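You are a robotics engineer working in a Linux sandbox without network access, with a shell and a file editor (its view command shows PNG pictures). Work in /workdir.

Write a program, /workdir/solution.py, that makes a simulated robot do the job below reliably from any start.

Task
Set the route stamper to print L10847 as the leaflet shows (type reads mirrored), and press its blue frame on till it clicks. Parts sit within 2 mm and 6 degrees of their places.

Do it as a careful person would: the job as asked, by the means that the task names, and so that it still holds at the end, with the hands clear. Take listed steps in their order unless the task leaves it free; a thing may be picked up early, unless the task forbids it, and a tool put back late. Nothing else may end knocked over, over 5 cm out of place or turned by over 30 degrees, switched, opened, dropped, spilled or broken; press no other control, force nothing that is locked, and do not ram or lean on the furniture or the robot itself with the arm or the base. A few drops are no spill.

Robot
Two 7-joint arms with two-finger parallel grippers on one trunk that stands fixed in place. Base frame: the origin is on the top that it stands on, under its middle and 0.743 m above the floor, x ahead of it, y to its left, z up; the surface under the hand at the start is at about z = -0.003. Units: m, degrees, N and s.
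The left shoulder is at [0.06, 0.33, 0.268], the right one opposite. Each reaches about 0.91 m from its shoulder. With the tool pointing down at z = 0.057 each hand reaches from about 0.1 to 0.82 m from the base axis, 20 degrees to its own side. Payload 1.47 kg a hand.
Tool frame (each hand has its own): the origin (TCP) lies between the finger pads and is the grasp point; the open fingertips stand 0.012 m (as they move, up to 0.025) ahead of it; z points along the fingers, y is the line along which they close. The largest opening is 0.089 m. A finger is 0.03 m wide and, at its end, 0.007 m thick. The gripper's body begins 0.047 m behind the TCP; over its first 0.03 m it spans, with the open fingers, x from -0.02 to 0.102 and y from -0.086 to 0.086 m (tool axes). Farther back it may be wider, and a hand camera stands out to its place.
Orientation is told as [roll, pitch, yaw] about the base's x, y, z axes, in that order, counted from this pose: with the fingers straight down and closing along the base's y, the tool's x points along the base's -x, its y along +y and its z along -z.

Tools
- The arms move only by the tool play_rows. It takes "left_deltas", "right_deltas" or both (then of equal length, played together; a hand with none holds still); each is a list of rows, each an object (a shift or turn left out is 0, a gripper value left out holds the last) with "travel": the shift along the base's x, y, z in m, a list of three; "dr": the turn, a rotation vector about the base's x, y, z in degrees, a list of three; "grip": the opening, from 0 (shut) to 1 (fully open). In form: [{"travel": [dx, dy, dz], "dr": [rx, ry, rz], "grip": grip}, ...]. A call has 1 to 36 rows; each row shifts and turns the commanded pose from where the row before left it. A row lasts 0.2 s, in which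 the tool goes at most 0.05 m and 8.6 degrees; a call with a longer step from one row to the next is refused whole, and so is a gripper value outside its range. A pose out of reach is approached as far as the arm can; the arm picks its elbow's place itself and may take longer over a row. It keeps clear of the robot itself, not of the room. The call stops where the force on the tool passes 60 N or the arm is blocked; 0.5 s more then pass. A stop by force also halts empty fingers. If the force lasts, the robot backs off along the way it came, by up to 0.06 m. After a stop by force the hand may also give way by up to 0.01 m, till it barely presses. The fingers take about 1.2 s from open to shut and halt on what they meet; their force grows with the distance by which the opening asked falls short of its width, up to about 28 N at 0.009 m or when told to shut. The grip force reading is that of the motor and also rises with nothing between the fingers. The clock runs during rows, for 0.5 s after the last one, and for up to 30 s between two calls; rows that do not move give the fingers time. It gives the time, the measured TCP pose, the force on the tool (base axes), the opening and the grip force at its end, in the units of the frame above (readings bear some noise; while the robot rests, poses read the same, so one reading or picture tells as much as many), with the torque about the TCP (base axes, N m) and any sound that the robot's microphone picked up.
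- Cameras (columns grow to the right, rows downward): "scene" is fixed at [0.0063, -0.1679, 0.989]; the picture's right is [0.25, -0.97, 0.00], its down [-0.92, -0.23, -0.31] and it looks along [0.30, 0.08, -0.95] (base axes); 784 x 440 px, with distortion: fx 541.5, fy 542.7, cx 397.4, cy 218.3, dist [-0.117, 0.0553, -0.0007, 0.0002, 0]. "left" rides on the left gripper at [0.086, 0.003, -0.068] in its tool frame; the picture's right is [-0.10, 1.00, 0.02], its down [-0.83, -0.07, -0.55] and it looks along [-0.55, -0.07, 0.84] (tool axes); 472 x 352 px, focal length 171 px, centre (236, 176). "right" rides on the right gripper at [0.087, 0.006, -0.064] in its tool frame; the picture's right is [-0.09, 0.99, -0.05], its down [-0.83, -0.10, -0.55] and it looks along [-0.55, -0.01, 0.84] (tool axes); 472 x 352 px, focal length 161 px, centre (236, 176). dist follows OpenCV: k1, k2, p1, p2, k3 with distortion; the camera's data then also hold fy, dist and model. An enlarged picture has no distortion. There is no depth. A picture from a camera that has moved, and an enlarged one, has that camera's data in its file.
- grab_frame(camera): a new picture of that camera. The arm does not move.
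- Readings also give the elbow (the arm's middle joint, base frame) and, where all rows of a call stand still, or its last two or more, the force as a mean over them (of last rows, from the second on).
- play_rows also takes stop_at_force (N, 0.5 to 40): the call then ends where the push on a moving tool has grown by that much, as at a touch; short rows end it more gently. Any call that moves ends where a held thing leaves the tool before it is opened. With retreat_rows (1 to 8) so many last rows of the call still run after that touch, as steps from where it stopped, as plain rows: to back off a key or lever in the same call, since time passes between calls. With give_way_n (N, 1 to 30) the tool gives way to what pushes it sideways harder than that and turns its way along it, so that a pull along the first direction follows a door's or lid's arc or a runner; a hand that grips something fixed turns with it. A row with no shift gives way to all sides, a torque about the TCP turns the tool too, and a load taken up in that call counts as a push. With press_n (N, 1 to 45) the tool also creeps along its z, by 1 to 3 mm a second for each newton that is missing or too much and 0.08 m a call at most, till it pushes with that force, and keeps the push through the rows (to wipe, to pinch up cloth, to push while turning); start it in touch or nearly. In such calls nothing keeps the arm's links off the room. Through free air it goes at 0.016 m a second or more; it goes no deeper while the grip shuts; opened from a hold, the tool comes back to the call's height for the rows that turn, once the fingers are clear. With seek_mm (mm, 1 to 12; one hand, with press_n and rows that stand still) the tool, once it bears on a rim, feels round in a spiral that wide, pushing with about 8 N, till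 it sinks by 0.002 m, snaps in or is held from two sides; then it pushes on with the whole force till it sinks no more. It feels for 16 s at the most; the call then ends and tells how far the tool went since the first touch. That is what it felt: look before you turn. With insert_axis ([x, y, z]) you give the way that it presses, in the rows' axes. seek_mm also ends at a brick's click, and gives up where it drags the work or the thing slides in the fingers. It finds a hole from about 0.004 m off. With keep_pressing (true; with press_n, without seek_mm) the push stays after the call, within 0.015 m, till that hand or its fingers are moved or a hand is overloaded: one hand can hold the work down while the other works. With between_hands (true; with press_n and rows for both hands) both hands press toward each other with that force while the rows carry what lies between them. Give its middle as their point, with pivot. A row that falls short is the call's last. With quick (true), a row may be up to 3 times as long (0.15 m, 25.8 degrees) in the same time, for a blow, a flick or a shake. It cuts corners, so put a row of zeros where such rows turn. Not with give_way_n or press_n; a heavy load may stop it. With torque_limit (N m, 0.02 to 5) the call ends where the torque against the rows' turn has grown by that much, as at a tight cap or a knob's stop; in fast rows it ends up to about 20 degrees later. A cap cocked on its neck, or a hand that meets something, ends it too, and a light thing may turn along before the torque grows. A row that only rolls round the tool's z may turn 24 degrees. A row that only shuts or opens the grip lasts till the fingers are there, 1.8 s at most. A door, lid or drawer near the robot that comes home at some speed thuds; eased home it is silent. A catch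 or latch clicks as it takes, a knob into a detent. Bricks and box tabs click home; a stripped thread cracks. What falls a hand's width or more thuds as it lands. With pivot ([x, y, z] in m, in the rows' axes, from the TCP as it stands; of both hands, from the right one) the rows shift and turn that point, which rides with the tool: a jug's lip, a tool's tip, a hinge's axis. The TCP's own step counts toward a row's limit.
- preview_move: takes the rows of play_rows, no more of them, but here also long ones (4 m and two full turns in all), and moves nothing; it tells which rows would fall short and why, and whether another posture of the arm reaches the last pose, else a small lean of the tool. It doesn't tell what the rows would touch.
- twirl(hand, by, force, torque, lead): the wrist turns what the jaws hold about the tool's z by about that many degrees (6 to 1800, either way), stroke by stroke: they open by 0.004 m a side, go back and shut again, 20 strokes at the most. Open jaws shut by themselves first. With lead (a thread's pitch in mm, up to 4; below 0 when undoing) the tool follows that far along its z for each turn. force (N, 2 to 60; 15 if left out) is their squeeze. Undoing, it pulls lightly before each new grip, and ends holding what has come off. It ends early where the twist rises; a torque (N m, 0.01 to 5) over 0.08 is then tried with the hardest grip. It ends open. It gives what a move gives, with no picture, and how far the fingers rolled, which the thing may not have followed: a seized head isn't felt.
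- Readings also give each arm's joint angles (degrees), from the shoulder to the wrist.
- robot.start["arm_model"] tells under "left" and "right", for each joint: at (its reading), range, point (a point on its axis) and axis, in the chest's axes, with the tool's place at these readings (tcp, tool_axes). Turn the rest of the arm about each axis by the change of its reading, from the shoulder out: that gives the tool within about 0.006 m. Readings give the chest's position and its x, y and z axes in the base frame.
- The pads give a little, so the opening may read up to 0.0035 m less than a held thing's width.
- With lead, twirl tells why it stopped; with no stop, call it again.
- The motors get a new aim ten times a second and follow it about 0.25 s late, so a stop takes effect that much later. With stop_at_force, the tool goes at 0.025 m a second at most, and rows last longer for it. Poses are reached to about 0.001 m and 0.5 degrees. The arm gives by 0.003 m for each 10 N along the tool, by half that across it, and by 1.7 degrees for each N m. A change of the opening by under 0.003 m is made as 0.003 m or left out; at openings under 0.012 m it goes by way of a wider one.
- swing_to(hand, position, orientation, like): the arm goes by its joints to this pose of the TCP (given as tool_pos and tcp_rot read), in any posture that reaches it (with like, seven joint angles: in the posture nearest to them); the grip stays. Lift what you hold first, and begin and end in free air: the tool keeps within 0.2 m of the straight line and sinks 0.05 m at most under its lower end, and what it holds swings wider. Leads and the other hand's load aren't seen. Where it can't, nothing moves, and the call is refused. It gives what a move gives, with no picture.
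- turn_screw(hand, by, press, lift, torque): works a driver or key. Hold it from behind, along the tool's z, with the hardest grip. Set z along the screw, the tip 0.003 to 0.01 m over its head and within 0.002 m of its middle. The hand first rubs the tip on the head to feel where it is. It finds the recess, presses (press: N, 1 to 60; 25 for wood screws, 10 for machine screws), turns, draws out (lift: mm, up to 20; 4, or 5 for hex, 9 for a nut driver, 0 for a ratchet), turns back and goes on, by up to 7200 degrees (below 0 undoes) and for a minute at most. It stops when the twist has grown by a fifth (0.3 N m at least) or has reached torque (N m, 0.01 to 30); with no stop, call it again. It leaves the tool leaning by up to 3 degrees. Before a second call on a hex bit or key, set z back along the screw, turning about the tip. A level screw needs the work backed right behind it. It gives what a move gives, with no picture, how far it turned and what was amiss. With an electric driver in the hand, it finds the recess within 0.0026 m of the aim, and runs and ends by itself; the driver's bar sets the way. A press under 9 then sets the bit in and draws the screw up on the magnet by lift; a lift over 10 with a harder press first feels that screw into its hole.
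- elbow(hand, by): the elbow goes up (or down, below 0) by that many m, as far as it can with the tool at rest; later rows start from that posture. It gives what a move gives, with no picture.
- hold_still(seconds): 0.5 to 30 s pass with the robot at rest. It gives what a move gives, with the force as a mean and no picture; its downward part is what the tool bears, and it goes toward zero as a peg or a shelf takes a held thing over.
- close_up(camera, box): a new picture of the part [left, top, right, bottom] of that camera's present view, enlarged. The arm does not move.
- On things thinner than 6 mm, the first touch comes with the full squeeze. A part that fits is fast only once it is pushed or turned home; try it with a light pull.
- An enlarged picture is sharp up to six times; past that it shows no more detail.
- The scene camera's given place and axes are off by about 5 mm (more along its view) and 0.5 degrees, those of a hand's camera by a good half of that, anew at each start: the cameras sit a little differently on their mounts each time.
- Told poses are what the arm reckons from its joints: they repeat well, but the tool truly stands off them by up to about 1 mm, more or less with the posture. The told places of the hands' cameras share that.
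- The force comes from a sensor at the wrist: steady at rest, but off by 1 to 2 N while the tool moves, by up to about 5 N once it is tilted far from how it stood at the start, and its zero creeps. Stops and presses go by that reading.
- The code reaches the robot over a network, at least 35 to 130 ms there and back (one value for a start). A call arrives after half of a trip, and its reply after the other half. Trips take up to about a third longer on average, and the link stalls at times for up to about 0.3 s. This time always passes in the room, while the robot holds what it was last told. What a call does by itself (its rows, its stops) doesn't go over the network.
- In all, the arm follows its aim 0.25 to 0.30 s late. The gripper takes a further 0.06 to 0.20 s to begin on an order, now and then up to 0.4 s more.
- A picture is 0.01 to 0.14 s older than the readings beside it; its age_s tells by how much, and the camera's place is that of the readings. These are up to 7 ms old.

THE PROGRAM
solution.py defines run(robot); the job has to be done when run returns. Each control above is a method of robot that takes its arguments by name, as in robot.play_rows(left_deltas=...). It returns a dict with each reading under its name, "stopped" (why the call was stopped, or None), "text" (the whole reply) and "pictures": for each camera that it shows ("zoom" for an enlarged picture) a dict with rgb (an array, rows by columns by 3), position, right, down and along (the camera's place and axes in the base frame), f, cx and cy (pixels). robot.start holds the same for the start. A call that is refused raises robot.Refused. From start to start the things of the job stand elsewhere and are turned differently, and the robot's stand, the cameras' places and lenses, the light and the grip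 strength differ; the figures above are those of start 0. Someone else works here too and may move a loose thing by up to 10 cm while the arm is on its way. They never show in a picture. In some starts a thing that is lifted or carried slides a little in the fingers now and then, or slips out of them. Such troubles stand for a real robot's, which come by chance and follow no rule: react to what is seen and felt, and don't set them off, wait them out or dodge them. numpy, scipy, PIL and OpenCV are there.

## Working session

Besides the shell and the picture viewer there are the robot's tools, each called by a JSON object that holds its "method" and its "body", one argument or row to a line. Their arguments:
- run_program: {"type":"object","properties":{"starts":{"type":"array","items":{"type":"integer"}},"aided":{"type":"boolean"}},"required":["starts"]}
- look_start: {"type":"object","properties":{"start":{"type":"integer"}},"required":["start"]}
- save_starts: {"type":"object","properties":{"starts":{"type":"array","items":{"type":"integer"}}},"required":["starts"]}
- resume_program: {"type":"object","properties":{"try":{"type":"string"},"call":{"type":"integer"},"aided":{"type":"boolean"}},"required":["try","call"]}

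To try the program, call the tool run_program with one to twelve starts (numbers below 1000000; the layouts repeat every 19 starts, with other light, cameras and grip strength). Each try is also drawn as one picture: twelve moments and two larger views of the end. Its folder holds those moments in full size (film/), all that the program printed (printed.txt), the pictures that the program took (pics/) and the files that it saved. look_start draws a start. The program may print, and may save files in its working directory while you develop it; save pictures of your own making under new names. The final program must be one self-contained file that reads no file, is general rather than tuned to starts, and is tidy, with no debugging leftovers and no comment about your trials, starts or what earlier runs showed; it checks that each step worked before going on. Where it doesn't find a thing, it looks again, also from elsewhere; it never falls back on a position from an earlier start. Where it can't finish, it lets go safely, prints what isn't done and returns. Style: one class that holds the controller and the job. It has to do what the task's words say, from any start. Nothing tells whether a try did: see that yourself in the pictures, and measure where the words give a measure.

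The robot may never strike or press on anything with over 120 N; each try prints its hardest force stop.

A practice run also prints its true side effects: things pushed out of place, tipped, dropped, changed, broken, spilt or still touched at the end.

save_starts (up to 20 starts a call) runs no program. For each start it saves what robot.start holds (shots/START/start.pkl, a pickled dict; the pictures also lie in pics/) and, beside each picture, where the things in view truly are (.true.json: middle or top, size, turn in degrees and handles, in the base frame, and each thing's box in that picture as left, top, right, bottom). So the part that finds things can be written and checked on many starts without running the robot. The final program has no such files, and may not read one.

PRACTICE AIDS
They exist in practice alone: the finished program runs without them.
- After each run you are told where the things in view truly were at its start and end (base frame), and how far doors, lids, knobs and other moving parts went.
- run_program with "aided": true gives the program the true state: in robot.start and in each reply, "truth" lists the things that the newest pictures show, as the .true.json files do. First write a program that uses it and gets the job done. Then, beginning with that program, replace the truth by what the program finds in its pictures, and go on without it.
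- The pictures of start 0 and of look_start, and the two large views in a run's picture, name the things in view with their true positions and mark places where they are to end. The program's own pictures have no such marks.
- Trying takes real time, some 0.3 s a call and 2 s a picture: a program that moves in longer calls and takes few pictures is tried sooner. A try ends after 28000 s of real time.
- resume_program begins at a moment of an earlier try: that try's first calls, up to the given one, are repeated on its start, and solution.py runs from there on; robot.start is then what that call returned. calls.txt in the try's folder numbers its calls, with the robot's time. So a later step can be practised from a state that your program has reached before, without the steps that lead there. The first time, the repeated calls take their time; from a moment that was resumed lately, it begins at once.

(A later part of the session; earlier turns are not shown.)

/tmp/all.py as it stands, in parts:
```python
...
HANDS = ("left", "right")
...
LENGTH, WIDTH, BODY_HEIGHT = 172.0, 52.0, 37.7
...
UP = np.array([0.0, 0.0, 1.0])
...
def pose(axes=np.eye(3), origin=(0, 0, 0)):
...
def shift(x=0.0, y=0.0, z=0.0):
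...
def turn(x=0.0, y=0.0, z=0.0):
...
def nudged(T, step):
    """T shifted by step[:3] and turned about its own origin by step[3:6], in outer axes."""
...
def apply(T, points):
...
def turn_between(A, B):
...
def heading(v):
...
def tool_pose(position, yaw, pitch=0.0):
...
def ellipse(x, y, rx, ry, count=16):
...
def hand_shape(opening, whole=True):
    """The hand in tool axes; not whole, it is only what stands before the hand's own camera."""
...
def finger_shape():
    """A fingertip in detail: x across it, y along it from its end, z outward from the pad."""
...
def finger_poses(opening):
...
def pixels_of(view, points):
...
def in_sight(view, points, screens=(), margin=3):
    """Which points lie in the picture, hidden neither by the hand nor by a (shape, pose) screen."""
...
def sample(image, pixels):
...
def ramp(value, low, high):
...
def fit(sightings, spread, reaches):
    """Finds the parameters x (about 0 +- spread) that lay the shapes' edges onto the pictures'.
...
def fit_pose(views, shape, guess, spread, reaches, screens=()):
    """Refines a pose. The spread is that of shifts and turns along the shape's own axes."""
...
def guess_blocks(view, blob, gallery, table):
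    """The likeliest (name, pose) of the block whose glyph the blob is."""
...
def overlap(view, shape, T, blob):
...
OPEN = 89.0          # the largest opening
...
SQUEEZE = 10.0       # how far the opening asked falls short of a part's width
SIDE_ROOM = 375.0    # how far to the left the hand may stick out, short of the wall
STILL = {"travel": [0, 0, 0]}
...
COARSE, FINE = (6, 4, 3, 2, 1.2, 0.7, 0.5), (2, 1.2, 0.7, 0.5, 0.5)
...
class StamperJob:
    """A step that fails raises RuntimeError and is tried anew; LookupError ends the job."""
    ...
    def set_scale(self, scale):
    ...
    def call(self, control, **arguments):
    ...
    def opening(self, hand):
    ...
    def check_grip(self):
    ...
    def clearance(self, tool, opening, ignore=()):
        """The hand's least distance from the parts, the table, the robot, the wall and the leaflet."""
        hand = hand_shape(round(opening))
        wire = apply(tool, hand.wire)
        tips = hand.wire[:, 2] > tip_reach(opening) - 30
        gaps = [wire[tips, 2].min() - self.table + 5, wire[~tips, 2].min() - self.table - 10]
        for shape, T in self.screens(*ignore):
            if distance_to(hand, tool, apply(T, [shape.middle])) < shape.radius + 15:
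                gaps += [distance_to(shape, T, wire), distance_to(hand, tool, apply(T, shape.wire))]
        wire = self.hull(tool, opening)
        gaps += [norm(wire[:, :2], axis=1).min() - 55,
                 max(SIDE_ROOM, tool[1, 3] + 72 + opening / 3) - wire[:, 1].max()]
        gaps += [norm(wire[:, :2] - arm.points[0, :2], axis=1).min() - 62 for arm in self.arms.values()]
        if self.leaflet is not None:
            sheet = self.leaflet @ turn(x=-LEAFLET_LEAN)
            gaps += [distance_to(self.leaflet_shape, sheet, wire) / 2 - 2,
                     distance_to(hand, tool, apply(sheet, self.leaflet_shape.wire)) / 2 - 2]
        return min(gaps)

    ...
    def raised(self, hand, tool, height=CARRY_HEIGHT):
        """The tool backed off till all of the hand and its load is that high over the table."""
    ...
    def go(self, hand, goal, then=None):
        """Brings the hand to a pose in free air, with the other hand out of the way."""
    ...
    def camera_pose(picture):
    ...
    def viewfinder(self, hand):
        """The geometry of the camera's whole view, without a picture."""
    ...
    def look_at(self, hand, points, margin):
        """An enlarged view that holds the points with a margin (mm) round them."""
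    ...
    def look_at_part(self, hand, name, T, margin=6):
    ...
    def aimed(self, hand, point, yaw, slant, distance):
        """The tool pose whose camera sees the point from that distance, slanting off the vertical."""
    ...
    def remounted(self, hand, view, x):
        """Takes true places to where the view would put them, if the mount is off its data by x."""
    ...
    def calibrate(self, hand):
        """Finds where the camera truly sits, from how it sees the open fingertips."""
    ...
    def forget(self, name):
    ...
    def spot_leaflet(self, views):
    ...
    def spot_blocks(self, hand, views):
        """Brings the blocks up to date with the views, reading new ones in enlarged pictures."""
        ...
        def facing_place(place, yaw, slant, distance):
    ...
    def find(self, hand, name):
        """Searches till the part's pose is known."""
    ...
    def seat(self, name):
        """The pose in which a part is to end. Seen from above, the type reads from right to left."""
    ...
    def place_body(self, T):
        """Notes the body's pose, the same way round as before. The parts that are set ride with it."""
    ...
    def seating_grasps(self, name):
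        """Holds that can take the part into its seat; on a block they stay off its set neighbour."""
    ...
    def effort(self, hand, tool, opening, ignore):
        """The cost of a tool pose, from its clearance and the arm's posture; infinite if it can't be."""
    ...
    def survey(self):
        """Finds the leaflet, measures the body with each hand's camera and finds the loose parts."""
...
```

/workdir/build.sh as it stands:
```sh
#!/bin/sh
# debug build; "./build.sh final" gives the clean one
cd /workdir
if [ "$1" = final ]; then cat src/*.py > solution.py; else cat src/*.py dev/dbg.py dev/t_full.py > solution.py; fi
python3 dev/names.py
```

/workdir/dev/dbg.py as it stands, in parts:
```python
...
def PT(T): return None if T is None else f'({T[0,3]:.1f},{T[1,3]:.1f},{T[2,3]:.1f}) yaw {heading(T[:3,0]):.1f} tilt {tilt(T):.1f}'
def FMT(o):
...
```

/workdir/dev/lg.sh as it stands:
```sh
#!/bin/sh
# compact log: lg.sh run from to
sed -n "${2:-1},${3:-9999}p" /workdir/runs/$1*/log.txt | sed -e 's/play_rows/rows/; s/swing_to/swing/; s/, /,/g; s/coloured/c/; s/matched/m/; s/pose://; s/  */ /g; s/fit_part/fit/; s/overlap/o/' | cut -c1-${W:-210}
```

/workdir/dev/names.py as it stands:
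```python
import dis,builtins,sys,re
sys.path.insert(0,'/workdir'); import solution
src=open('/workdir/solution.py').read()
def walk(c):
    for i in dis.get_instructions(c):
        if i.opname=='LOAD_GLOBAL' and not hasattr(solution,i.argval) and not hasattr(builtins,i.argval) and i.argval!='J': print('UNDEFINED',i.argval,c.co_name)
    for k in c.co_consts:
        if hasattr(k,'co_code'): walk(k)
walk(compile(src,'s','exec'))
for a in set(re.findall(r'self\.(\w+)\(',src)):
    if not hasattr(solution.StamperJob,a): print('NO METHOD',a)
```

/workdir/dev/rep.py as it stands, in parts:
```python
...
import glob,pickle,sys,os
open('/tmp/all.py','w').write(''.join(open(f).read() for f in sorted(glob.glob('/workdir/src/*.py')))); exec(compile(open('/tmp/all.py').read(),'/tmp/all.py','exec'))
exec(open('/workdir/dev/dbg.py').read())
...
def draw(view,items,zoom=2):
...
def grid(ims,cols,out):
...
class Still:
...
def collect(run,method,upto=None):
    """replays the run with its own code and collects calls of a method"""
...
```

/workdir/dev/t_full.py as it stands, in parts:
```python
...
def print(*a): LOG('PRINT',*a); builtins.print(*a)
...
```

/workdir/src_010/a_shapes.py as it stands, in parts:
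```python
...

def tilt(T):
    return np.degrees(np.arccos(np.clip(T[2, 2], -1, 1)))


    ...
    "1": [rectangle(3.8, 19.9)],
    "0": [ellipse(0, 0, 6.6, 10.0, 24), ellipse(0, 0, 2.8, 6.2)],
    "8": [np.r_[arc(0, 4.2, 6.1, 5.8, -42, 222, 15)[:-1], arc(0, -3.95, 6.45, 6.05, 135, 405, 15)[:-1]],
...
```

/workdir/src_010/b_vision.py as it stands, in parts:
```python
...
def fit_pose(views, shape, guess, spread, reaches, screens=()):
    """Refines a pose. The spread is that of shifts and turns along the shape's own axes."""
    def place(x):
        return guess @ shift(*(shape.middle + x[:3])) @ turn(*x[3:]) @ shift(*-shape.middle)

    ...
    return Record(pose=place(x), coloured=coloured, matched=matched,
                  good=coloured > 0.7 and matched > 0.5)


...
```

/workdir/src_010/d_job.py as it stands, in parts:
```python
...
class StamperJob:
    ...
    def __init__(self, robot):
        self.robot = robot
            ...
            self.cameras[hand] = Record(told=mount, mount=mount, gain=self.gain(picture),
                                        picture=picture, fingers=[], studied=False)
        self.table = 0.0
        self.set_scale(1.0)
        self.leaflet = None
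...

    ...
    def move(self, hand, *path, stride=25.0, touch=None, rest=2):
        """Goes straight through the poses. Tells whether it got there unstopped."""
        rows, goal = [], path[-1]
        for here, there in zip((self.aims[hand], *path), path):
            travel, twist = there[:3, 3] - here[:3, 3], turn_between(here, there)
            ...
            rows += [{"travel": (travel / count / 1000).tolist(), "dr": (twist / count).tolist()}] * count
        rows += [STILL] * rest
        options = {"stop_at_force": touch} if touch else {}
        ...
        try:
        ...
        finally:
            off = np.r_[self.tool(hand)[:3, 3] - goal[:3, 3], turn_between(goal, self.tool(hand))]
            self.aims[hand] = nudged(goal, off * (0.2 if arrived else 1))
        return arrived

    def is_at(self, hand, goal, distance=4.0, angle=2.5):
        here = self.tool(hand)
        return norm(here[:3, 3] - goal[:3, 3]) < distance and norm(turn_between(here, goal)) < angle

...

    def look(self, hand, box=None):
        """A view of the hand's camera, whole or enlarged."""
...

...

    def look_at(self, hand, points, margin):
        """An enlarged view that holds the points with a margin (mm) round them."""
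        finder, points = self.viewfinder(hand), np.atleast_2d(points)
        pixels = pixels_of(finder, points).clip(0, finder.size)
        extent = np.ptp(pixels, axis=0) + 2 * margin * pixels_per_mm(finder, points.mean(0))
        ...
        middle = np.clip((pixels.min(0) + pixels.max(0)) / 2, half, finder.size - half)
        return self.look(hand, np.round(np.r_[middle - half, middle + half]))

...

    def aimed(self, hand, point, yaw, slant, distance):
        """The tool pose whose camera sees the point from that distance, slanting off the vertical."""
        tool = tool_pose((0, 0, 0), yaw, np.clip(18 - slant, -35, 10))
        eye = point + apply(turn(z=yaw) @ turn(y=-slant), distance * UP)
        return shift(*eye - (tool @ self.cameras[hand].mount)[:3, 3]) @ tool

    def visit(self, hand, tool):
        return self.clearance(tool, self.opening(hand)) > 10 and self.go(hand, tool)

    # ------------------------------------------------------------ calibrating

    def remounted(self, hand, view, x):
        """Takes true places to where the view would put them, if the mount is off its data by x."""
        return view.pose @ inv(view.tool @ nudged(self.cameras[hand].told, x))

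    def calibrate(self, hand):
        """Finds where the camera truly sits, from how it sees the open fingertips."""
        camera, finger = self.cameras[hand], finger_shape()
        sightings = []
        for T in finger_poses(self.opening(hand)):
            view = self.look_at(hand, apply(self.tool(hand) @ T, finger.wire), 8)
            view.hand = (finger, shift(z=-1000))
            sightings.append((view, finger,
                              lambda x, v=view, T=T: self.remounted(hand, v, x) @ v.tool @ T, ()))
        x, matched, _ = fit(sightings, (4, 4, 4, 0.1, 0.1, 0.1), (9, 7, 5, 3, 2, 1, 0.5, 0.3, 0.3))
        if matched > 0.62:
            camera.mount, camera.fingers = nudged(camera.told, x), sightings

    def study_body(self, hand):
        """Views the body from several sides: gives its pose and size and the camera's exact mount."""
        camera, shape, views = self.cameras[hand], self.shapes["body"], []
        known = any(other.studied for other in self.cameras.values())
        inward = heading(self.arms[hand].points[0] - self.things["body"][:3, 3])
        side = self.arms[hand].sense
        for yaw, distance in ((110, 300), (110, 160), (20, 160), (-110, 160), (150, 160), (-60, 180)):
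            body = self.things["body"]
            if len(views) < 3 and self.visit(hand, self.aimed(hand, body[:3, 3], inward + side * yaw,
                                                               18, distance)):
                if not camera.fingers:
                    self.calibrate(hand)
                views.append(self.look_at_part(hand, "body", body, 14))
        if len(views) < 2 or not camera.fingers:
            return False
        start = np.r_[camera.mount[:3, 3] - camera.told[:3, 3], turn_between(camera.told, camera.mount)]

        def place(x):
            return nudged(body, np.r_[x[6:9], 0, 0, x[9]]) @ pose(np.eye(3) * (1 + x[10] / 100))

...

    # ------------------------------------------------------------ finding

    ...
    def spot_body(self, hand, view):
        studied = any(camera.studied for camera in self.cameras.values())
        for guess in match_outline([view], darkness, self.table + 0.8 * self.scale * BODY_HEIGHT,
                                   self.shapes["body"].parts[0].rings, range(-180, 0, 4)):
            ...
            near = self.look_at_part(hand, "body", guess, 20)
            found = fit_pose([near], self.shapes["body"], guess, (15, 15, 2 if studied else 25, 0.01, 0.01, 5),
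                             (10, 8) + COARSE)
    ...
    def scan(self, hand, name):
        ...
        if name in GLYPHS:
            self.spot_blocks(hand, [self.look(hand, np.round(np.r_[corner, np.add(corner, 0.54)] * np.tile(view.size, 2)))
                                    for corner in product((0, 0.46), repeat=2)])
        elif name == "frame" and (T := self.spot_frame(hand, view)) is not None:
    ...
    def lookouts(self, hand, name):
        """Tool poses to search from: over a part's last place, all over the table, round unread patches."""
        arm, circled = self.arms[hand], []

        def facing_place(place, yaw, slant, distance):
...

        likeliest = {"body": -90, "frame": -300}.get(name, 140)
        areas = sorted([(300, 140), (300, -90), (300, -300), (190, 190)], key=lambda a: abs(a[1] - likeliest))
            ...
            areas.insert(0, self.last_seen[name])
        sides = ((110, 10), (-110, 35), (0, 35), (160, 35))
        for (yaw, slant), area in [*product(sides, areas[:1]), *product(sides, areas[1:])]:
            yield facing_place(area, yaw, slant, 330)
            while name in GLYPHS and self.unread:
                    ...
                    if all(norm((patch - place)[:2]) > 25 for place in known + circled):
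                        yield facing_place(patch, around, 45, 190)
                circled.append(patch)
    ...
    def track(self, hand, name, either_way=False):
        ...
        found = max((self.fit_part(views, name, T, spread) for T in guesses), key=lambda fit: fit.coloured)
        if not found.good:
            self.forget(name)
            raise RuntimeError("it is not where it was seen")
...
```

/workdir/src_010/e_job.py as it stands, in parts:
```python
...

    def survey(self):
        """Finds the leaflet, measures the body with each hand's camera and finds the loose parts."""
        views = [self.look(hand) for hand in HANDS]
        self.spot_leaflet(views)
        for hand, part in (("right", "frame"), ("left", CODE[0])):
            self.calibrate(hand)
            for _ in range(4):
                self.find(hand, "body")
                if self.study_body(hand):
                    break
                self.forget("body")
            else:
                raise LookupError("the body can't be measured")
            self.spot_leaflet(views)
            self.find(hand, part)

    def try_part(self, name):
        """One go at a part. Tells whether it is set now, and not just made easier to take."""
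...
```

View /workdir/v/a.png

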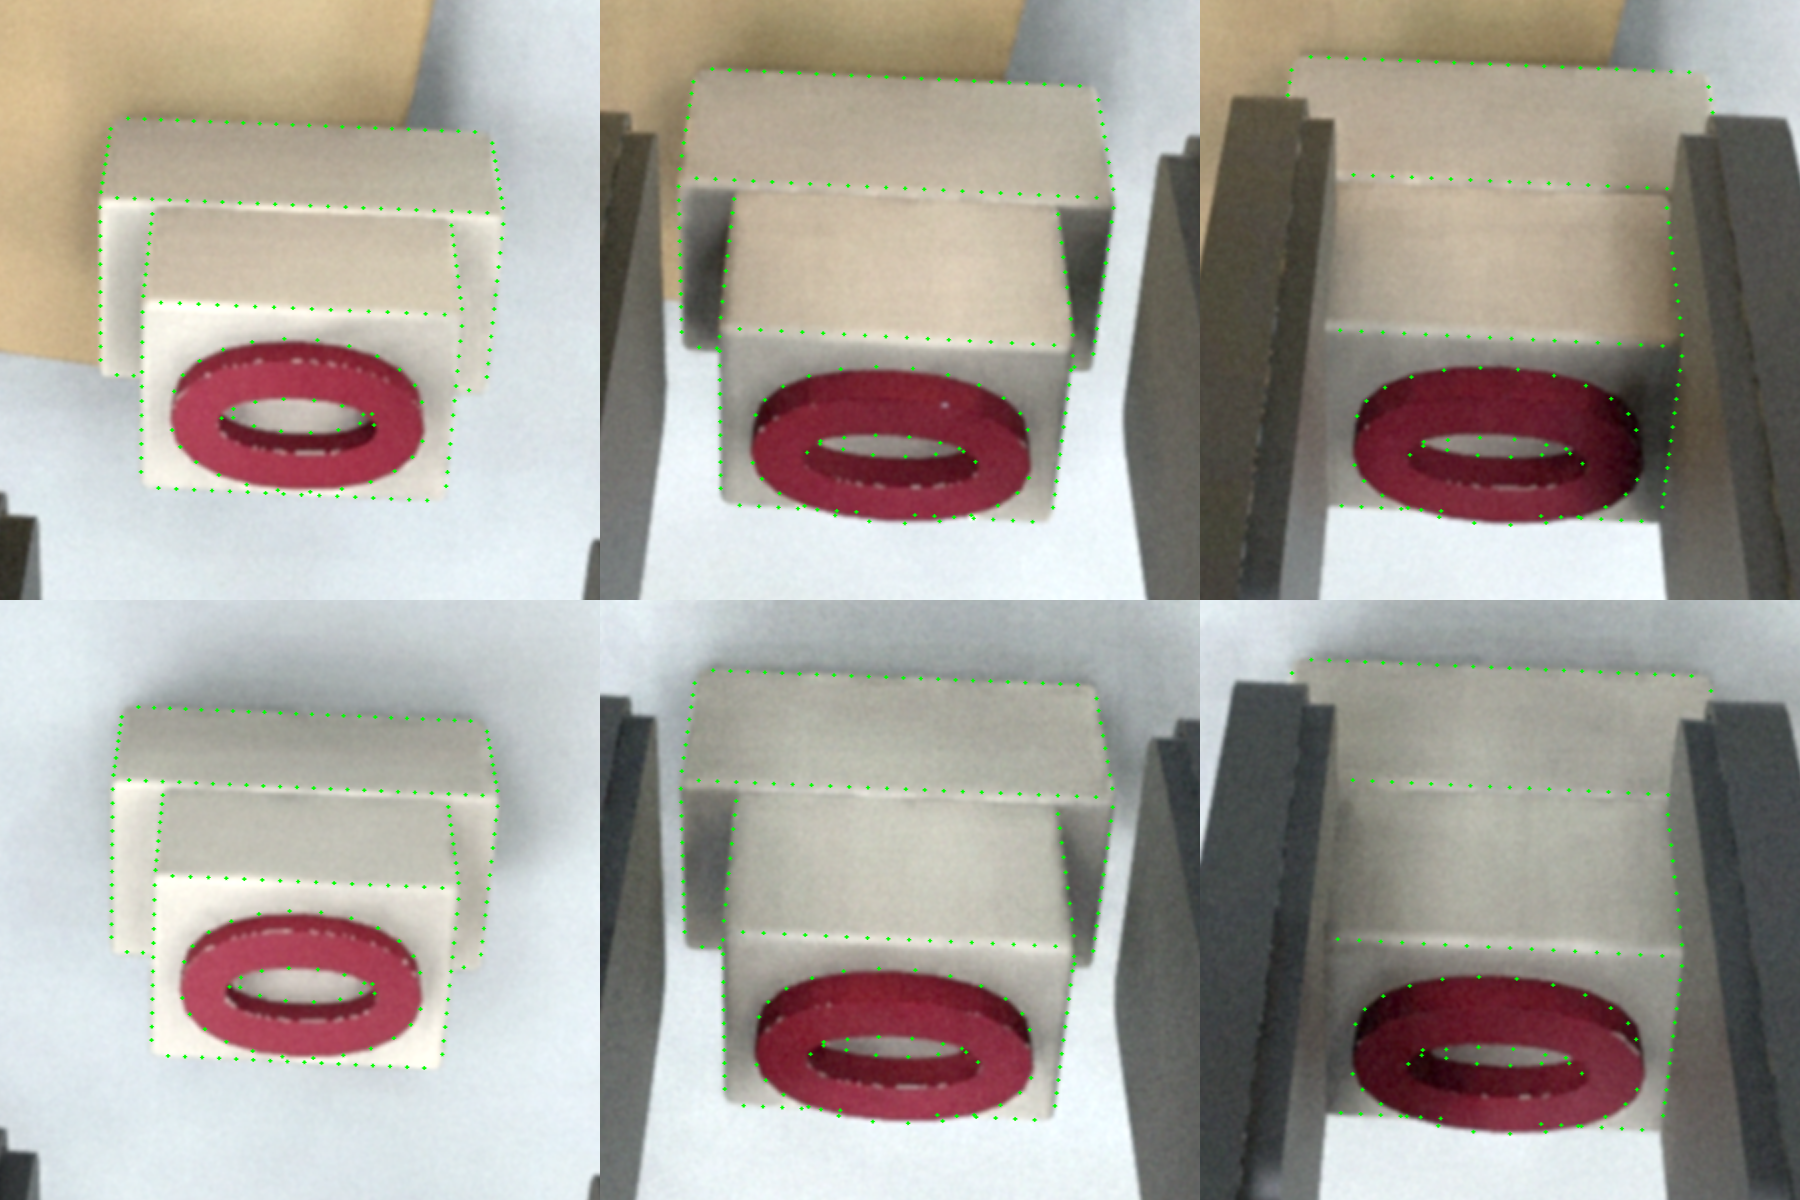

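```bash
cd /workdir && rm -rf src_010 && cat > dev/ed.py <<'EOF'
import glob
FILES={f:open(f).read() for f in sorted(glob.glob('/workdir/src/*.py'))}
def _which(a):
    fs=[f for f,s in FILES.items() if a in s]; assert len(fs)==1 and FILES[fs[0]].count(a)==1,(len(fs),a); return fs[0]
def rep(a,b):
    f=_which(a); FILES[f]=FILES[f].replace(a,b)
def cut(a,b,new):
    f=_which(a); s=FILES[f]; i=s.index(a); j=s.index(b,i+1) if b else len(s); FILES[f]=s[:i]+new+s[j:]
def save():
    for f,s in FILES.items(): open(f,'w').write(s)
EOF
python3 - <<'EOF'
exec(open('/workdir/dev/ed.py').read())
rep('"0": [ellipse(0, 0, 6.6, 10.0, 24), ellipse(0, 0, 2.8, 6.2)]','"0": [ellipse(0, 0, 6.55, 10.05, 32), ellipse(0, 0, 2.75, 6.25, 20)]')
cut("        rows, goal = [], path[-1]\n","        rows += [STILL] * rest",'''        rows, here, goal = [], self.aims[hand], path[-1]
        for there in path:
            way = step_between(here, there)
            for left in range(int(max(norm(way[:3]) / stride, norm(way[3:]) / 8)) + 1, 0, -1):
                step = np.round(step_between(here, there) / left, 1)  # as fine as the robot takes rows
                rows.append({"travel": (step[:3] / 1000).tolist(), "dr": step[3:].tolist()})
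                here = nudged(here, step)
''')
cut("            off = np.r_[self.tool(hand)[:3, 3] - goal","        return arrived",'''            off = step_between(goal, self.tool(hand))
            self.aims[hand] = nudged(goal, off * (ramp(norm(off[:3]), 0.4, 2.5) if arrived else 1))
''')
rep('''def tilt(T):''','''def step_between(A, B):
    return np.r_[B[:3, 3] - A[:3, 3], turn_between(A, B)]


def tilt(T):''')
rep("""        here = self.tool(hand)
        return norm(here[:3, 3] - goal[:3, 3]) < distance and norm(turn_between(here, goal)) < angle""","""        off = step_between(self.tool(hand), goal)
        return norm(off[:3]) < distance and norm(off[3:]) < angle""")
cut("    def look(self, hand, box=None):","    def look_at(self",'''    def geometry(self, hand, picture, tool):
        """A view without its image: the lens, the camera's pose and the hand that stands before it."""
        return Record(size=np.array(picture["rgb"].shape[1::-1]), f=picture["f"],
                      centre=np.array([picture["cx"], picture["cy"]]) - 0.5,
                      tool=tool, pose=tool @ self.cameras[hand].mount,
                      hand=(hand_shape(round(self.opening(hand) - 1.5), False), tool))

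    def look(self, hand, box=None):
        """A view of the hand's camera, whole or enlarged."""
        if box is None:
            picture = self.call("grab_frame", camera=hand)["pictures"][hand]
        else:
            picture = self.call("close_up", camera=hand, box=[round(b) for b in box])["pictures"]["zoom"]
        camera = self.cameras[hand]
        view = self.geometry(hand, picture, self.camera_pose(picture) @ inv(camera.told))
        view.image = cv2.GaussianBlur(np.float32(picture["rgb"]) * camera.gain, (0, 0), 0.7)
        view.noise = max(0.6, 0.9 * np.median(norm(np.diff(view.image, axis=1), axis=2)))
        return view

''')
rep("        finder, points = self.viewfinder(hand), np.atleast_2d(points)\n","        finder = self.geometry(hand, self.cameras[hand].picture, self.tool(hand))\n        points = np.atleast_2d(points)\n")
rep("self.look(hand, np.round(np.r_[middle - half, middle + half]))","self.look(hand, np.r_[middle - half, middle + half])")
rep("""            self.spot_blocks(hand, [self.look(hand, np.round(np.r_[corner, np.add(corner, 0.54)] * np.tile(view.size, 2)))
                                    for corner in product((0, 0.46), repeat=2)])""","""            quarters = [np.r_[x, y, x + 0.54, y + 0.54] for x, y in product((0, 0.46), repeat=2)]
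            self.spot_blocks(hand, [self.look(hand, box * np.tile(view.size, 2)) for box in quarters])""")
cut("    def remounted(","    # ------------------------------------------------------------ finding",'''    def calibrate(self, hand):
        """Finds where the camera truly sits, from how it sees the open fingertips."""
        camera, finger, sightings = self.cameras[hand], finger_shape(), []
        for T in finger_poses(self.opening(hand)):
            view = self.look_at(hand, apply(self.tool(hand) @ T, finger.wire), 8)
            view.hand = (finger, shift(z=-1000))
            sightings.append((view, finger, lambda x, v=view, T=T: v.pose @ inv(nudged(camera.told, x)) @ T, ()))
        x, matched, _ = fit(sightings, (4, 4, 4, 0.1, 0.1, 0.1), (9, 7, 5, 3, 2, 1, 0.5, 0.3, 0.3))
        if matched > max(0.55, camera.matched):
            camera.mount, camera.matched = nudged(camera.told, x), matched

    def study_body(self, hand):
        """Views the body from several sides, for the parts' scale and the table's height."""
        body, shape, views = self.things["body"], self.shapes["body"], []
        for yaw, distance in ((110, 330), (110, 160), (-110, 160), (20, 160), (150, 160), (-60, 180)):
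            if len(views) < 3 and self.visit(hand, self.aimed(hand, body[:3, 3], yaw, 18, distance)):
                self.call("hold_still", seconds=0.5)
                views.append(self.look_at_part(hand, "body", body, 14))

        def place(x, grown=1.0):
            return nudged(body, np.r_[x[:3], 0, 0, x[3]]) @ pose(np.eye(3) * grown)

        x, coloured, matched = fit([(view, shape, lambda x: place(x, 1 + x[4] / 100), ()) for view in views],
                                   (9, 9, 9, 4, 5), (9, 7, 6, 4, 3, 2, 1.5, 1.5))
        if len(views) < 2 or coloured < 0.65 or matched < 0.55:
            return False
        self.set_scale(self.scale * (1 + x[4] / 100))
        self.place_body(place(x))
        self.table, self.measured = place(x)[2, 3] - self.scale * BODY_HEIGHT, True
        return True

''')
rep("picture=picture, fingers=[], studied=False)","picture=picture, matched=0.0)")
rep("        self.table = 0.0\n","        self.table, self.measured = 0.0, False\n")
rep("        studied = any(camera.studied for camera in self.cameras.values())\n","")
rep("2 if studied else 25","2 if self.measured else 25")
cut("    def aimed(","    # ------------------------------------------------------------ calibrating",'''    def aimed(self, hand, point, yaw, slant, distance):
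        """The tool pose whose camera sees the point from that distance and slant off the vertical.

        The yaw counts from where the wrist is at the middle of its range.
        """
        arm = self.arms[hand]
        yaw = heading(arm.points[0] - point) + arm.sense * yaw
        tool = tool_pose((0, 0, 0), yaw, np.clip(18 - slant, -35, 10))
        eye = point + apply(turn(z=yaw) @ turn(y=-slant), distance * UP)
        return shift(*eye - (tool @ self.cameras[hand].mount)[:3, 3]) @ tool

    def visit(self, hand, tool):
        """Goes to a viewpoint, if it is free."""
        arrived = self.clearance(tool, self.opening(hand)) > 10 and self.go(hand, tool)
        if arrived and self.cameras[hand].matched < 0.85 and self.opening(hand) > OPEN - 5:
            self.calibrate(hand)
        return arrived

''')
cut("        arm, circled = self.arms[hand], []\n","        likeliest =","")
rep("yield facing_place(area, yaw, slant, 330)","yield self.aimed(hand, np.r_[area[:2], self.table + 20], yaw, slant, 330)")
rep("yield facing_place(patch, around, 45, 190)","yield self.aimed(hand, patch, around, 45, 190)")
rep("        sides = ((110, 10), (-110, 35), (0, 35), (160, 35))\n","        sides, circled = ((110, 10), (-110, 35), (0, 35), (160, 35)), []\n")
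cut("    def survey(self):","    def try_part",'''    def survey(self):
        """Finds the leaflet and measures the body."""
        for hand in HANDS:
            self.calibrate(hand)
        views = [self.look(hand) for hand in HANDS]
        self.spot_leaflet(views)
        for hand in HANDS * 2:
            self.find(hand, "body")
            if self.study_body(hand):
                self.spot_leaflet(views)
                return
            self.forget("body")
        raise LookupError("the body can't be measured")

''')
rep("""        if not found.good:
            self.check_grip()""","""        if found.coloured < 0.4 or found.matched < 0.5:
            self.check_grip()""")
rep("good=coloured > 0.7 and matched > 0.5","good=coloured > 0.62 and matched > 0.5")
save()
EOF
./build.sh
```

```text
(no output)
```

{"method": "run_program", "body": {
  "starts": [3],
  "aided": true
}}

```text
start 3: the program ran to its end; ended at 57 s after 51 calls; force stops 0; side effects: none; picture: runs/011_start3/film.png
truly, at the start (base frame, m): route stamper body middle [0.325, -0.055, 0.019], turned -95.0 degrees; figure four type block middle [0.215, 0.224, 0.02], turned 148.0 degrees; figure zero type block middle [0.226, 0.084, 0.02], turned 16.0 degrees; figure seven type block middle [0.299, 0.241, 0.02], turned 83.0 degrees; figure one type block middle [0.317, 0.174, 0.02], turned 90.0 degrees; letter l type block middle [0.4, 0.251, 0.02], turned 52.0 degrees; figure eight type block middle [0.414, 0.117, 0.02], turned -64.0 degrees; blue locking frame middle [0.324, -0.272, 0.018], turned -88.0 degrees; figure three type block middle [0.384, 0.187, 0.02], turned -81.0 degrees; type board middle [0.308, 0.176, 0.001], turned -81.0 degrees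; route stamper leaflet middle [0.566, 0.02, 0.129], turned -81.0 degrees; figure six type block middle [0.317, 0.123, 0.02], turned -84.0 degrees; letter h type block middle [0.233, 0.164, 0.02], turned -81.0 degrees; frame rest middle [0.324, -0.272, 0.005], turned -88.0 degrees
truly, at the end (base frame, m): route stamper body middle [0.325, -0.055, 0.019], turned -95.0 degrees; figure four type block middle [0.215, 0.224, 0.02], turned 148.0 degrees; figure zero type block middle [0.226, 0.084, 0.02], turned 16.0 degrees; figure seven type block middle [0.299, 0.241, 0.02], turned 83.0 degrees; figure one type block middle [0.317, 0.174, 0.02], turned 90.0 degrees; letter l type block middle [0.4, 0.251, 0.02], turned 52.0 degrees; figure eight type block middle [0.414, 0.117, 0.02], turned -64.0 degrees; blue locking frame middle [0.324, -0.272, 0.018], turned -88.0 degrees; figure six type block middle [0.317, 0.123, 0.02], turned -84.0 degrees; figure three type block middle [0.384, 0.187, 0.02], turned -81.0 degrees; letter h type block middle [0.233, 0.164, 0.02], turned -81.0 degrees; type board middle [0.308, 0.176, 0.001], turned -81.0 degrees; frame rest middle [0.324, -0.272, 0.005], turned -88.0 degrees; route stamper leaflet middle [0.566, 0.02, 0.129], turned -81.0 degrees; small orange t-shirt middle [0.644, -0.408, 0.026], its own corners (two of the hem, then the upper outer ends) [[0.648, -0.484, -0.002], [0.618, -0.437, -0.002], [0.661, -0.358, -0.002], [0.727, -0.423, -0.002]], the middle of its top edge [0.607, -0.341, 0.003], 21% lying open
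Setback with block L: the arm does not get there.
Setback with block L: the arm does not get there.
Setback with block L: the arm does not get there.
Setback with block L: the arm does not get there.
Setback with block L: the arm does not get there.
Setback with block L: the arm does not get there.
Setback with block L: the arm does not get there.
Setback with block L: the arm does not get there.
Setback with block L: the arm does not get there.
Setback with block L: the arm does not get there.
Stopped: block L could not be set. Not set: block L, block 1, block 0, block 8, block 4, block 7, the frame.
```

```bash
cd /workdir && dev/lg.sh 011 1 45| grep -v "read_block"
```

```text
 fit [[2.1,-0.33,1.89,-0.15,0.06,-0.22],0.90,0.90]
 fit [[-0.79,1.47,0.04,0.23,-0.05,0.12],0.82,0.82]
 [9] swing right 4.1 [0.3295,-0.3999,0.3299] [-0.1,0.1,-90.2] [-14,-39,0,134,0,85,-104] F [0.3,0.0,-0.5] w 0.0888 
 [10] swing left 6.7 [0.3284,-0.0804,0.2658] [-0.1,7.8,9.9] [58,5,-5,104,8,74,-119] F [0.3,0.3,0.3] w 0.0888 
spot_body left -> (326.8,-54.5,26.7) yaw -95.3 tilt 0.0
 [13] swing left 9.3 [0.3204,-0.0532,0.273] [0.0,0.2,14.8] [60,-3,-4,112,0,70,-109] F [0.4,0.0,0.0] w 0.0888 
 [16] swing left 11.8 [0.3714,-0.0397,0.136] [0.2,0.3,14.8] [50,9,0,122,0,49,-116] F [0.3,-0.4,0.1] w 0.0888 
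 [17] rows left 13.1 [0.3708,-0.0397,0.112] [0.1,-0.1,14.7] [50,11,0,123,0,45,-115] F [0.1,0.4,0.0] w 0.0888 
 [20] rows left 15.3 [0.3707,-0.0397,0.1366] [0.0,-0.1,14.7] [50,9,0,122,0,49,-115] F [0.4,0.2,0.3] w 0.0888 
 [21] swing left 20.7 [0.3034,-0.0953,0.136] [0.1,0.0,-125.3] [63,10,-3,120,1,49,114] F [0.1,0.2,-0.1] w 0.0888 
 [22] rows left 21.9 [0.3029,-0.0945,0.1122] [0.0,0.0,-125.4] [59,12,1,122,0,46,115] F [0.4,0.1,0.0] w 0.0888 
study_body left -> True
 [25] rows left 25.1 [0.3026,-0.0951,0.1333] [0.1,0.0,-125.4] [59,10,1,121,0,49,115] F [0.4,0.4,-0.2] w 0.0888 
 [26] swing left 30.9 [0.3228,0.1575,0.2617] [-0.1,8.1,31.6] [4,-31,20,137,17,77,-132] F [0.7,0.0,0.2] w 0.0888 
is_seated L -> False
plan L -> {hold:(-10.3,0.0,40.4) yaw -0.0 tilt 180.0 width:24.35 cost:9.98 hand:left name:L}
 [40] swing left 37.2 [0.3301,0.1645,0.3198] [0.1,0.0,148.5] [4,-34,20,131,11,82,-12] F [0.2,0.0,0.3] w 0.0888 
PRINT Setback with block L: the arm does not get there.
is_seated L -> False
plan L -> {hold:(-10.3,0.0,40.4) yaw -0.0 tilt 180.0 width:24.35 cost:12.98 hand:left name:L}
 [41] swing left 39.0 [0.3301,0.1645,0.3197] [0.1,0.0,148.4] [4,-34,20,131,11,82,-12] F [0.2,0.0,0.3] w 0.0888 
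PRINT Setback with block L: the arm does not get there.
is_seated L -> False
plan L -> {hold:(-10.3,0.0,40.4) yaw -0.0 tilt 180.0 width:24.35 cost:15.98 hand:left name:L}
 [42] swing left 41.0 [0.3301,0.1646,0.3197] [0.1,0.0,148.4] [4,-34,20,131,11,82,-12] F [0.4,-0.1,0.2] w 0.0888 
PRINT Setback with block L: the arm does not get there.
is_seated L -> False
plan L -> {hold:(-10.3,0.0,40.4) yaw -0.0 tilt 180.0 width:24.35 cost:18.98 hand:left name:L}
 [43] swing left 43.0 [0.3301,0.1645,0.3197] [0.1,0.0,148.4] [4,-34,20,131,11,82,-12] F [0.3,0.1,0.2] w 0.0888 
PRINT Setback with block L: the arm does not get there.
is_seated L -> False
plan L -> {hold:(0.0,-9.0,40.5) yaw 90.0 tilt 180.0 width:18.58 cost:21.13 hand:left name:L}
 [44] swing left 45.0 [0.3301,0.1646,0.3197] [0.1,0.0,148.4] [4,-34,20,131,11,82,-12] F [0.3,0.0,0.3] w 0.0888 
PRINT Setback with block L: the arm does not get there.
is_seated L -> False
plan L -> {hold:(-10.3,0.0,40.4) yaw -0.0 tilt 180.0 width:24.35 cost:21.98 hand:left name:L}
```

```bash
cd /workdir && dev/lg.sh 011 1 30| grep "read_block"; cat > /tmp/t6.py <<'EOF'
exec(open('/workdir/dev/rep.py').read())
c=collect('011','plan',39)[0]; j=c.job
print(PT(j.leaflet),j.table,j.scale)
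for n,T in j.things.items(): print(n,PT(T))
T=j.things['L']
for g in list(j.seating_grasps('L'))[:2]:
    t=T@g.hold; s=j.seat('L')@g.hold
    print(PT(t),j.clearance(t,35,['L']),j.effort('left',t,35,['L']),j.effort('left',s,32,['body','L']), j.clearance(j.raised('left',t,125),89))
EOF
python3 /tmp/t6.py
```

```text
read_block -> {(225.7,83.8,3.2) yaw -163.9 tilt 0.3 c:0.97 m:0.90 name:0 o:0.90}
read_block -> {(316.8,122.4,5.3) yaw -84.3 tilt 0.6 c:0.94 m:0.92 name:6 o:0.88}
read_block -> {(319.7,174.1,2.9) yaw -91.2 tilt 4.2 c:0.99 m:0.71 name:1 o:0.82}
read_block -> {(413.9,116.1,5.9) yaw -64.4 tilt 0.6 c:0.91 m:0.85 name:8 o:0.85}
read_block -> {(384.3,186.9,5.4) yaw -81.2 tilt 0.2 c:0.82 m:0.88 name:3 o:0.80}
read_block -> {(232.8,164.0,4.1) yaw 98.6 tilt 0.1 c:0.82 m:0.80 name:H o:0.83}
read_block -> {(215.5,224.0,4.7) yaw 147.6 tilt 0.1 c:0.88 m:0.79 name:4 o:0.85}
read_block -> {(299.5,240.8,3.9) yaw 82.8 tilt 0.5 c:0.94 m:0.79 name:7 o:0.80}
read_block -> {(400.5,250.3,-3.1) yaw 53.5 tilt 14.7 c:0.90 m:0.66 name:L o:0.81}
(468.0,8.0,-3.5) yaw -81.0 tilt 0.0 -3.5296920464421433 0.9777978374530885
body (325.1,-55.5,33.3) yaw -95.3 tilt 0.0
0 (225.7,83.8,3.2) yaw -163.9 tilt 0.3
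6 (316.8,122.4,5.3) yaw -84.3 tilt 0.6
1 (319.7,174.1,2.9) yaw -91.2 tilt 4.2
8 (413.9,116.1,5.9) yaw -64.4 tilt 0.6
3 (384.3,186.9,5.4) yaw -81.2 tilt 0.2
H (232.8,164.0,4.1) yaw 98.6 tilt 0.1
4 (215.5,224.0,4.7) yaw 147.6 tilt 0.1
7 (299.5,240.8,3.9) yaw 82.8 tilt 0.5
L (400.5,250.3,-3.1) yaw 53.5 tilt 14.7
(404.3,253.8,37.3) yaw -126.5 tilt 165.3 -11.131002008839914 inf 0.250969749211919 -9.734117944616287
(404.3,253.8,37.3) yaw 53.5 tilt 165.3 -2.7039097239063494 inf 0.06319472790878669 -1.307025659682779
```

```bash
cd /workdir && cat > /tmp/t7.py <<'EOF'
exec(open('/workdir/dev/rep.py').read())
StamperJob.set_scale=lambda s,x:None
ims=[]
for n in list(range(19))+[19]:
    r=Still(n); j=StamperJob(r); v=j.look('left')
    y,x=np.meshgrid(np.arange(750,0,-2.5),np.arange(650,0,-2.5)); P=np.dstack([x,y,0*x-4])
    seen=in_sight(v,P.reshape(-1,3)).reshape(x.shape)
    im=np.uint8((sample(v.image,pixels_of(v,P))*seen[...,None]*1.9).clip(0,255))[...,::-1].copy()
    for yy in (400,500,600): im[::4,int((750-yy)/2.5)]=(0,255,0)
    for xx in (200,400): im[int((650-xx)/2.5),::4]=(0,255,0)
    for k,t in r.true.items():
        if 'block' in k: cv2.circle(im,(int((750-1000*t['centre'][1])/2.5),int((650-1000*t['centre'][0])/2.5)),2,(255,0,0),-1)
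    cv2.putText(im,str(n),(3,15),0,0.6,(0,255,255),1); ims.append(im)
grid(ims,5,'v/a.png')
EOF
python3 /tmp/t7.py
```

```text
(no output)
```

View /workdir/v/a.png

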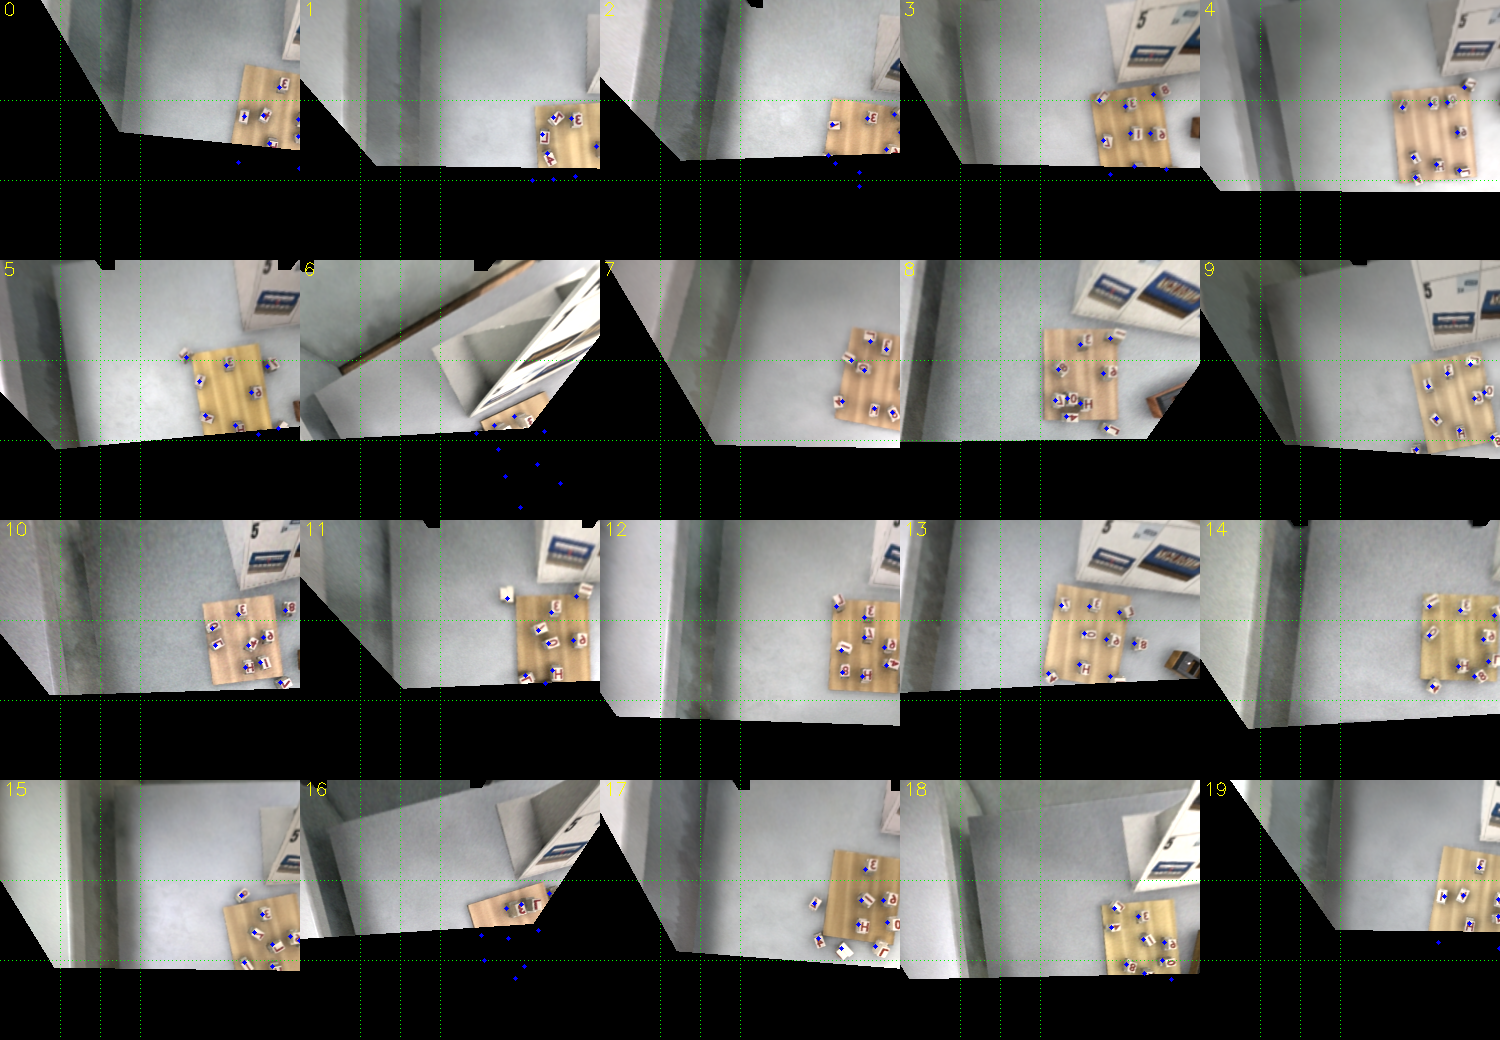

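```bash
cd /workdir && python3 - <<'EOF'
exec(open('/workdir/dev/ed.py').read())
rep("""        gaps += [norm(wire[:, :2], axis=1).min() - 55,
                 max(SIDE_ROOM, tool[1, 3] + 72 + opening / 3) - wire[:, 1].max()]
""","""        wall = SIDE_ROOM + max(200, tool[1, 3] - 40, *(T[1, 3] for T in self.things.values()))
        gaps += [norm(wire[:, :2], axis=1).min() - 55, wall - wire[:, 1].max()]
""")
rep("SIDE_ROOM = 375.0    # how far to the left the hand may stick out, short of the wall","SIDE_ROOM = 175.0    # how far to the left of all parts the hand may stick out, short of the wall")
save()
EOF
cat > /tmp/t8.py <<'EOF'
exec(open('/workdir/dev/rep.py').read())
cs=collect('011','read_block',39); c=cs[-1]; self=c.job; view,blob=c.a; ims=[]
for name,guess in guess_blocks(view,blob,self.gallery,self.table):
    shape=self.shapes[name]
    found=fit_pose([view], shape, guess, (12, 12, 12, 7, 7, 7), (2, 1.5) + FINE[1:])
    print(name,PT(guess),FMT(found),overlap(view,shape,found.pose,blob))
    ims+= [draw(view,[(shape,guess)])[180:520,300:640],draw(view,[(shape,found.pose)])[180:520,300:640]]
guess=shift(400,251,5)@turn(z=52.7)
found=fit_pose([view], self.shapes['L'], guess, (12, 12, 12, .01, .01, 7), (3,2, 1.5) + FINE[1:]); print(FMT(found),overlap(view,self.shapes['L'],found.pose,blob))
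ims+=[draw(view,[(self.shapes['L'],found.pose)])[180:520,300:640]]
m=cv2.resize(np.uint8(blob.mask)*255,None,fx=2,fy=2)[180:520,300:640]; ims+=[np.dstack([m]*3)]
grid(ims,4,'v/a.png')
EOF
python3 /tmp/t8.py
```

```text
L (407.6,257.5,-9.2) yaw 52.9 tilt 0.0 {pose:(399.6,249.9,6.7) yaw 51.4 tilt 0.8 coloured:0.72 matched:0.73} 0.757631822386679
L (399.0,248.9,-0.1) yaw 53.3 tilt 14.0 {pose:(400.5,250.3,-3.1) yaw 53.5 tilt 14.7 coloured:0.90 matched:0.66} 0.813141683778234
L (419.7,272.4,29.0) yaw 74.7 tilt 81.8 {pose:(419.5,272.8,30.3) yaw 86.6 tilt 83.8 coloured:0.88 matched:0.34} 0.7782139352306182
L (430.8,274.2,6.3) yaw 75.5 tilt 69.5 {pose:(436.3,278.0,-6.9) yaw 69.6 tilt 65.5 coloured:0.90 matched:0.31} 0.8356309650053022
L (415.5,268.4,-10.9) yaw 57.5 tilt 23.4 {pose:(415.5,268.8,-14.9) yaw 53.7 tilt 20.1 coloured:0.77 matched:0.51} 0.8363252375923971
7 (377.8,239.8,32.1) yaw -129.1 tilt 28.3 {pose:(377.9,240.8,30.9) yaw -126.4 tilt 29.1 coloured:0.64 matched:0.42} 0.7878486055776892
{pose:(399.9,250.6,5.3) yaw 51.8 tilt 0.0 coloured:0.77 matched:0.70} 0.7590361445783133
```

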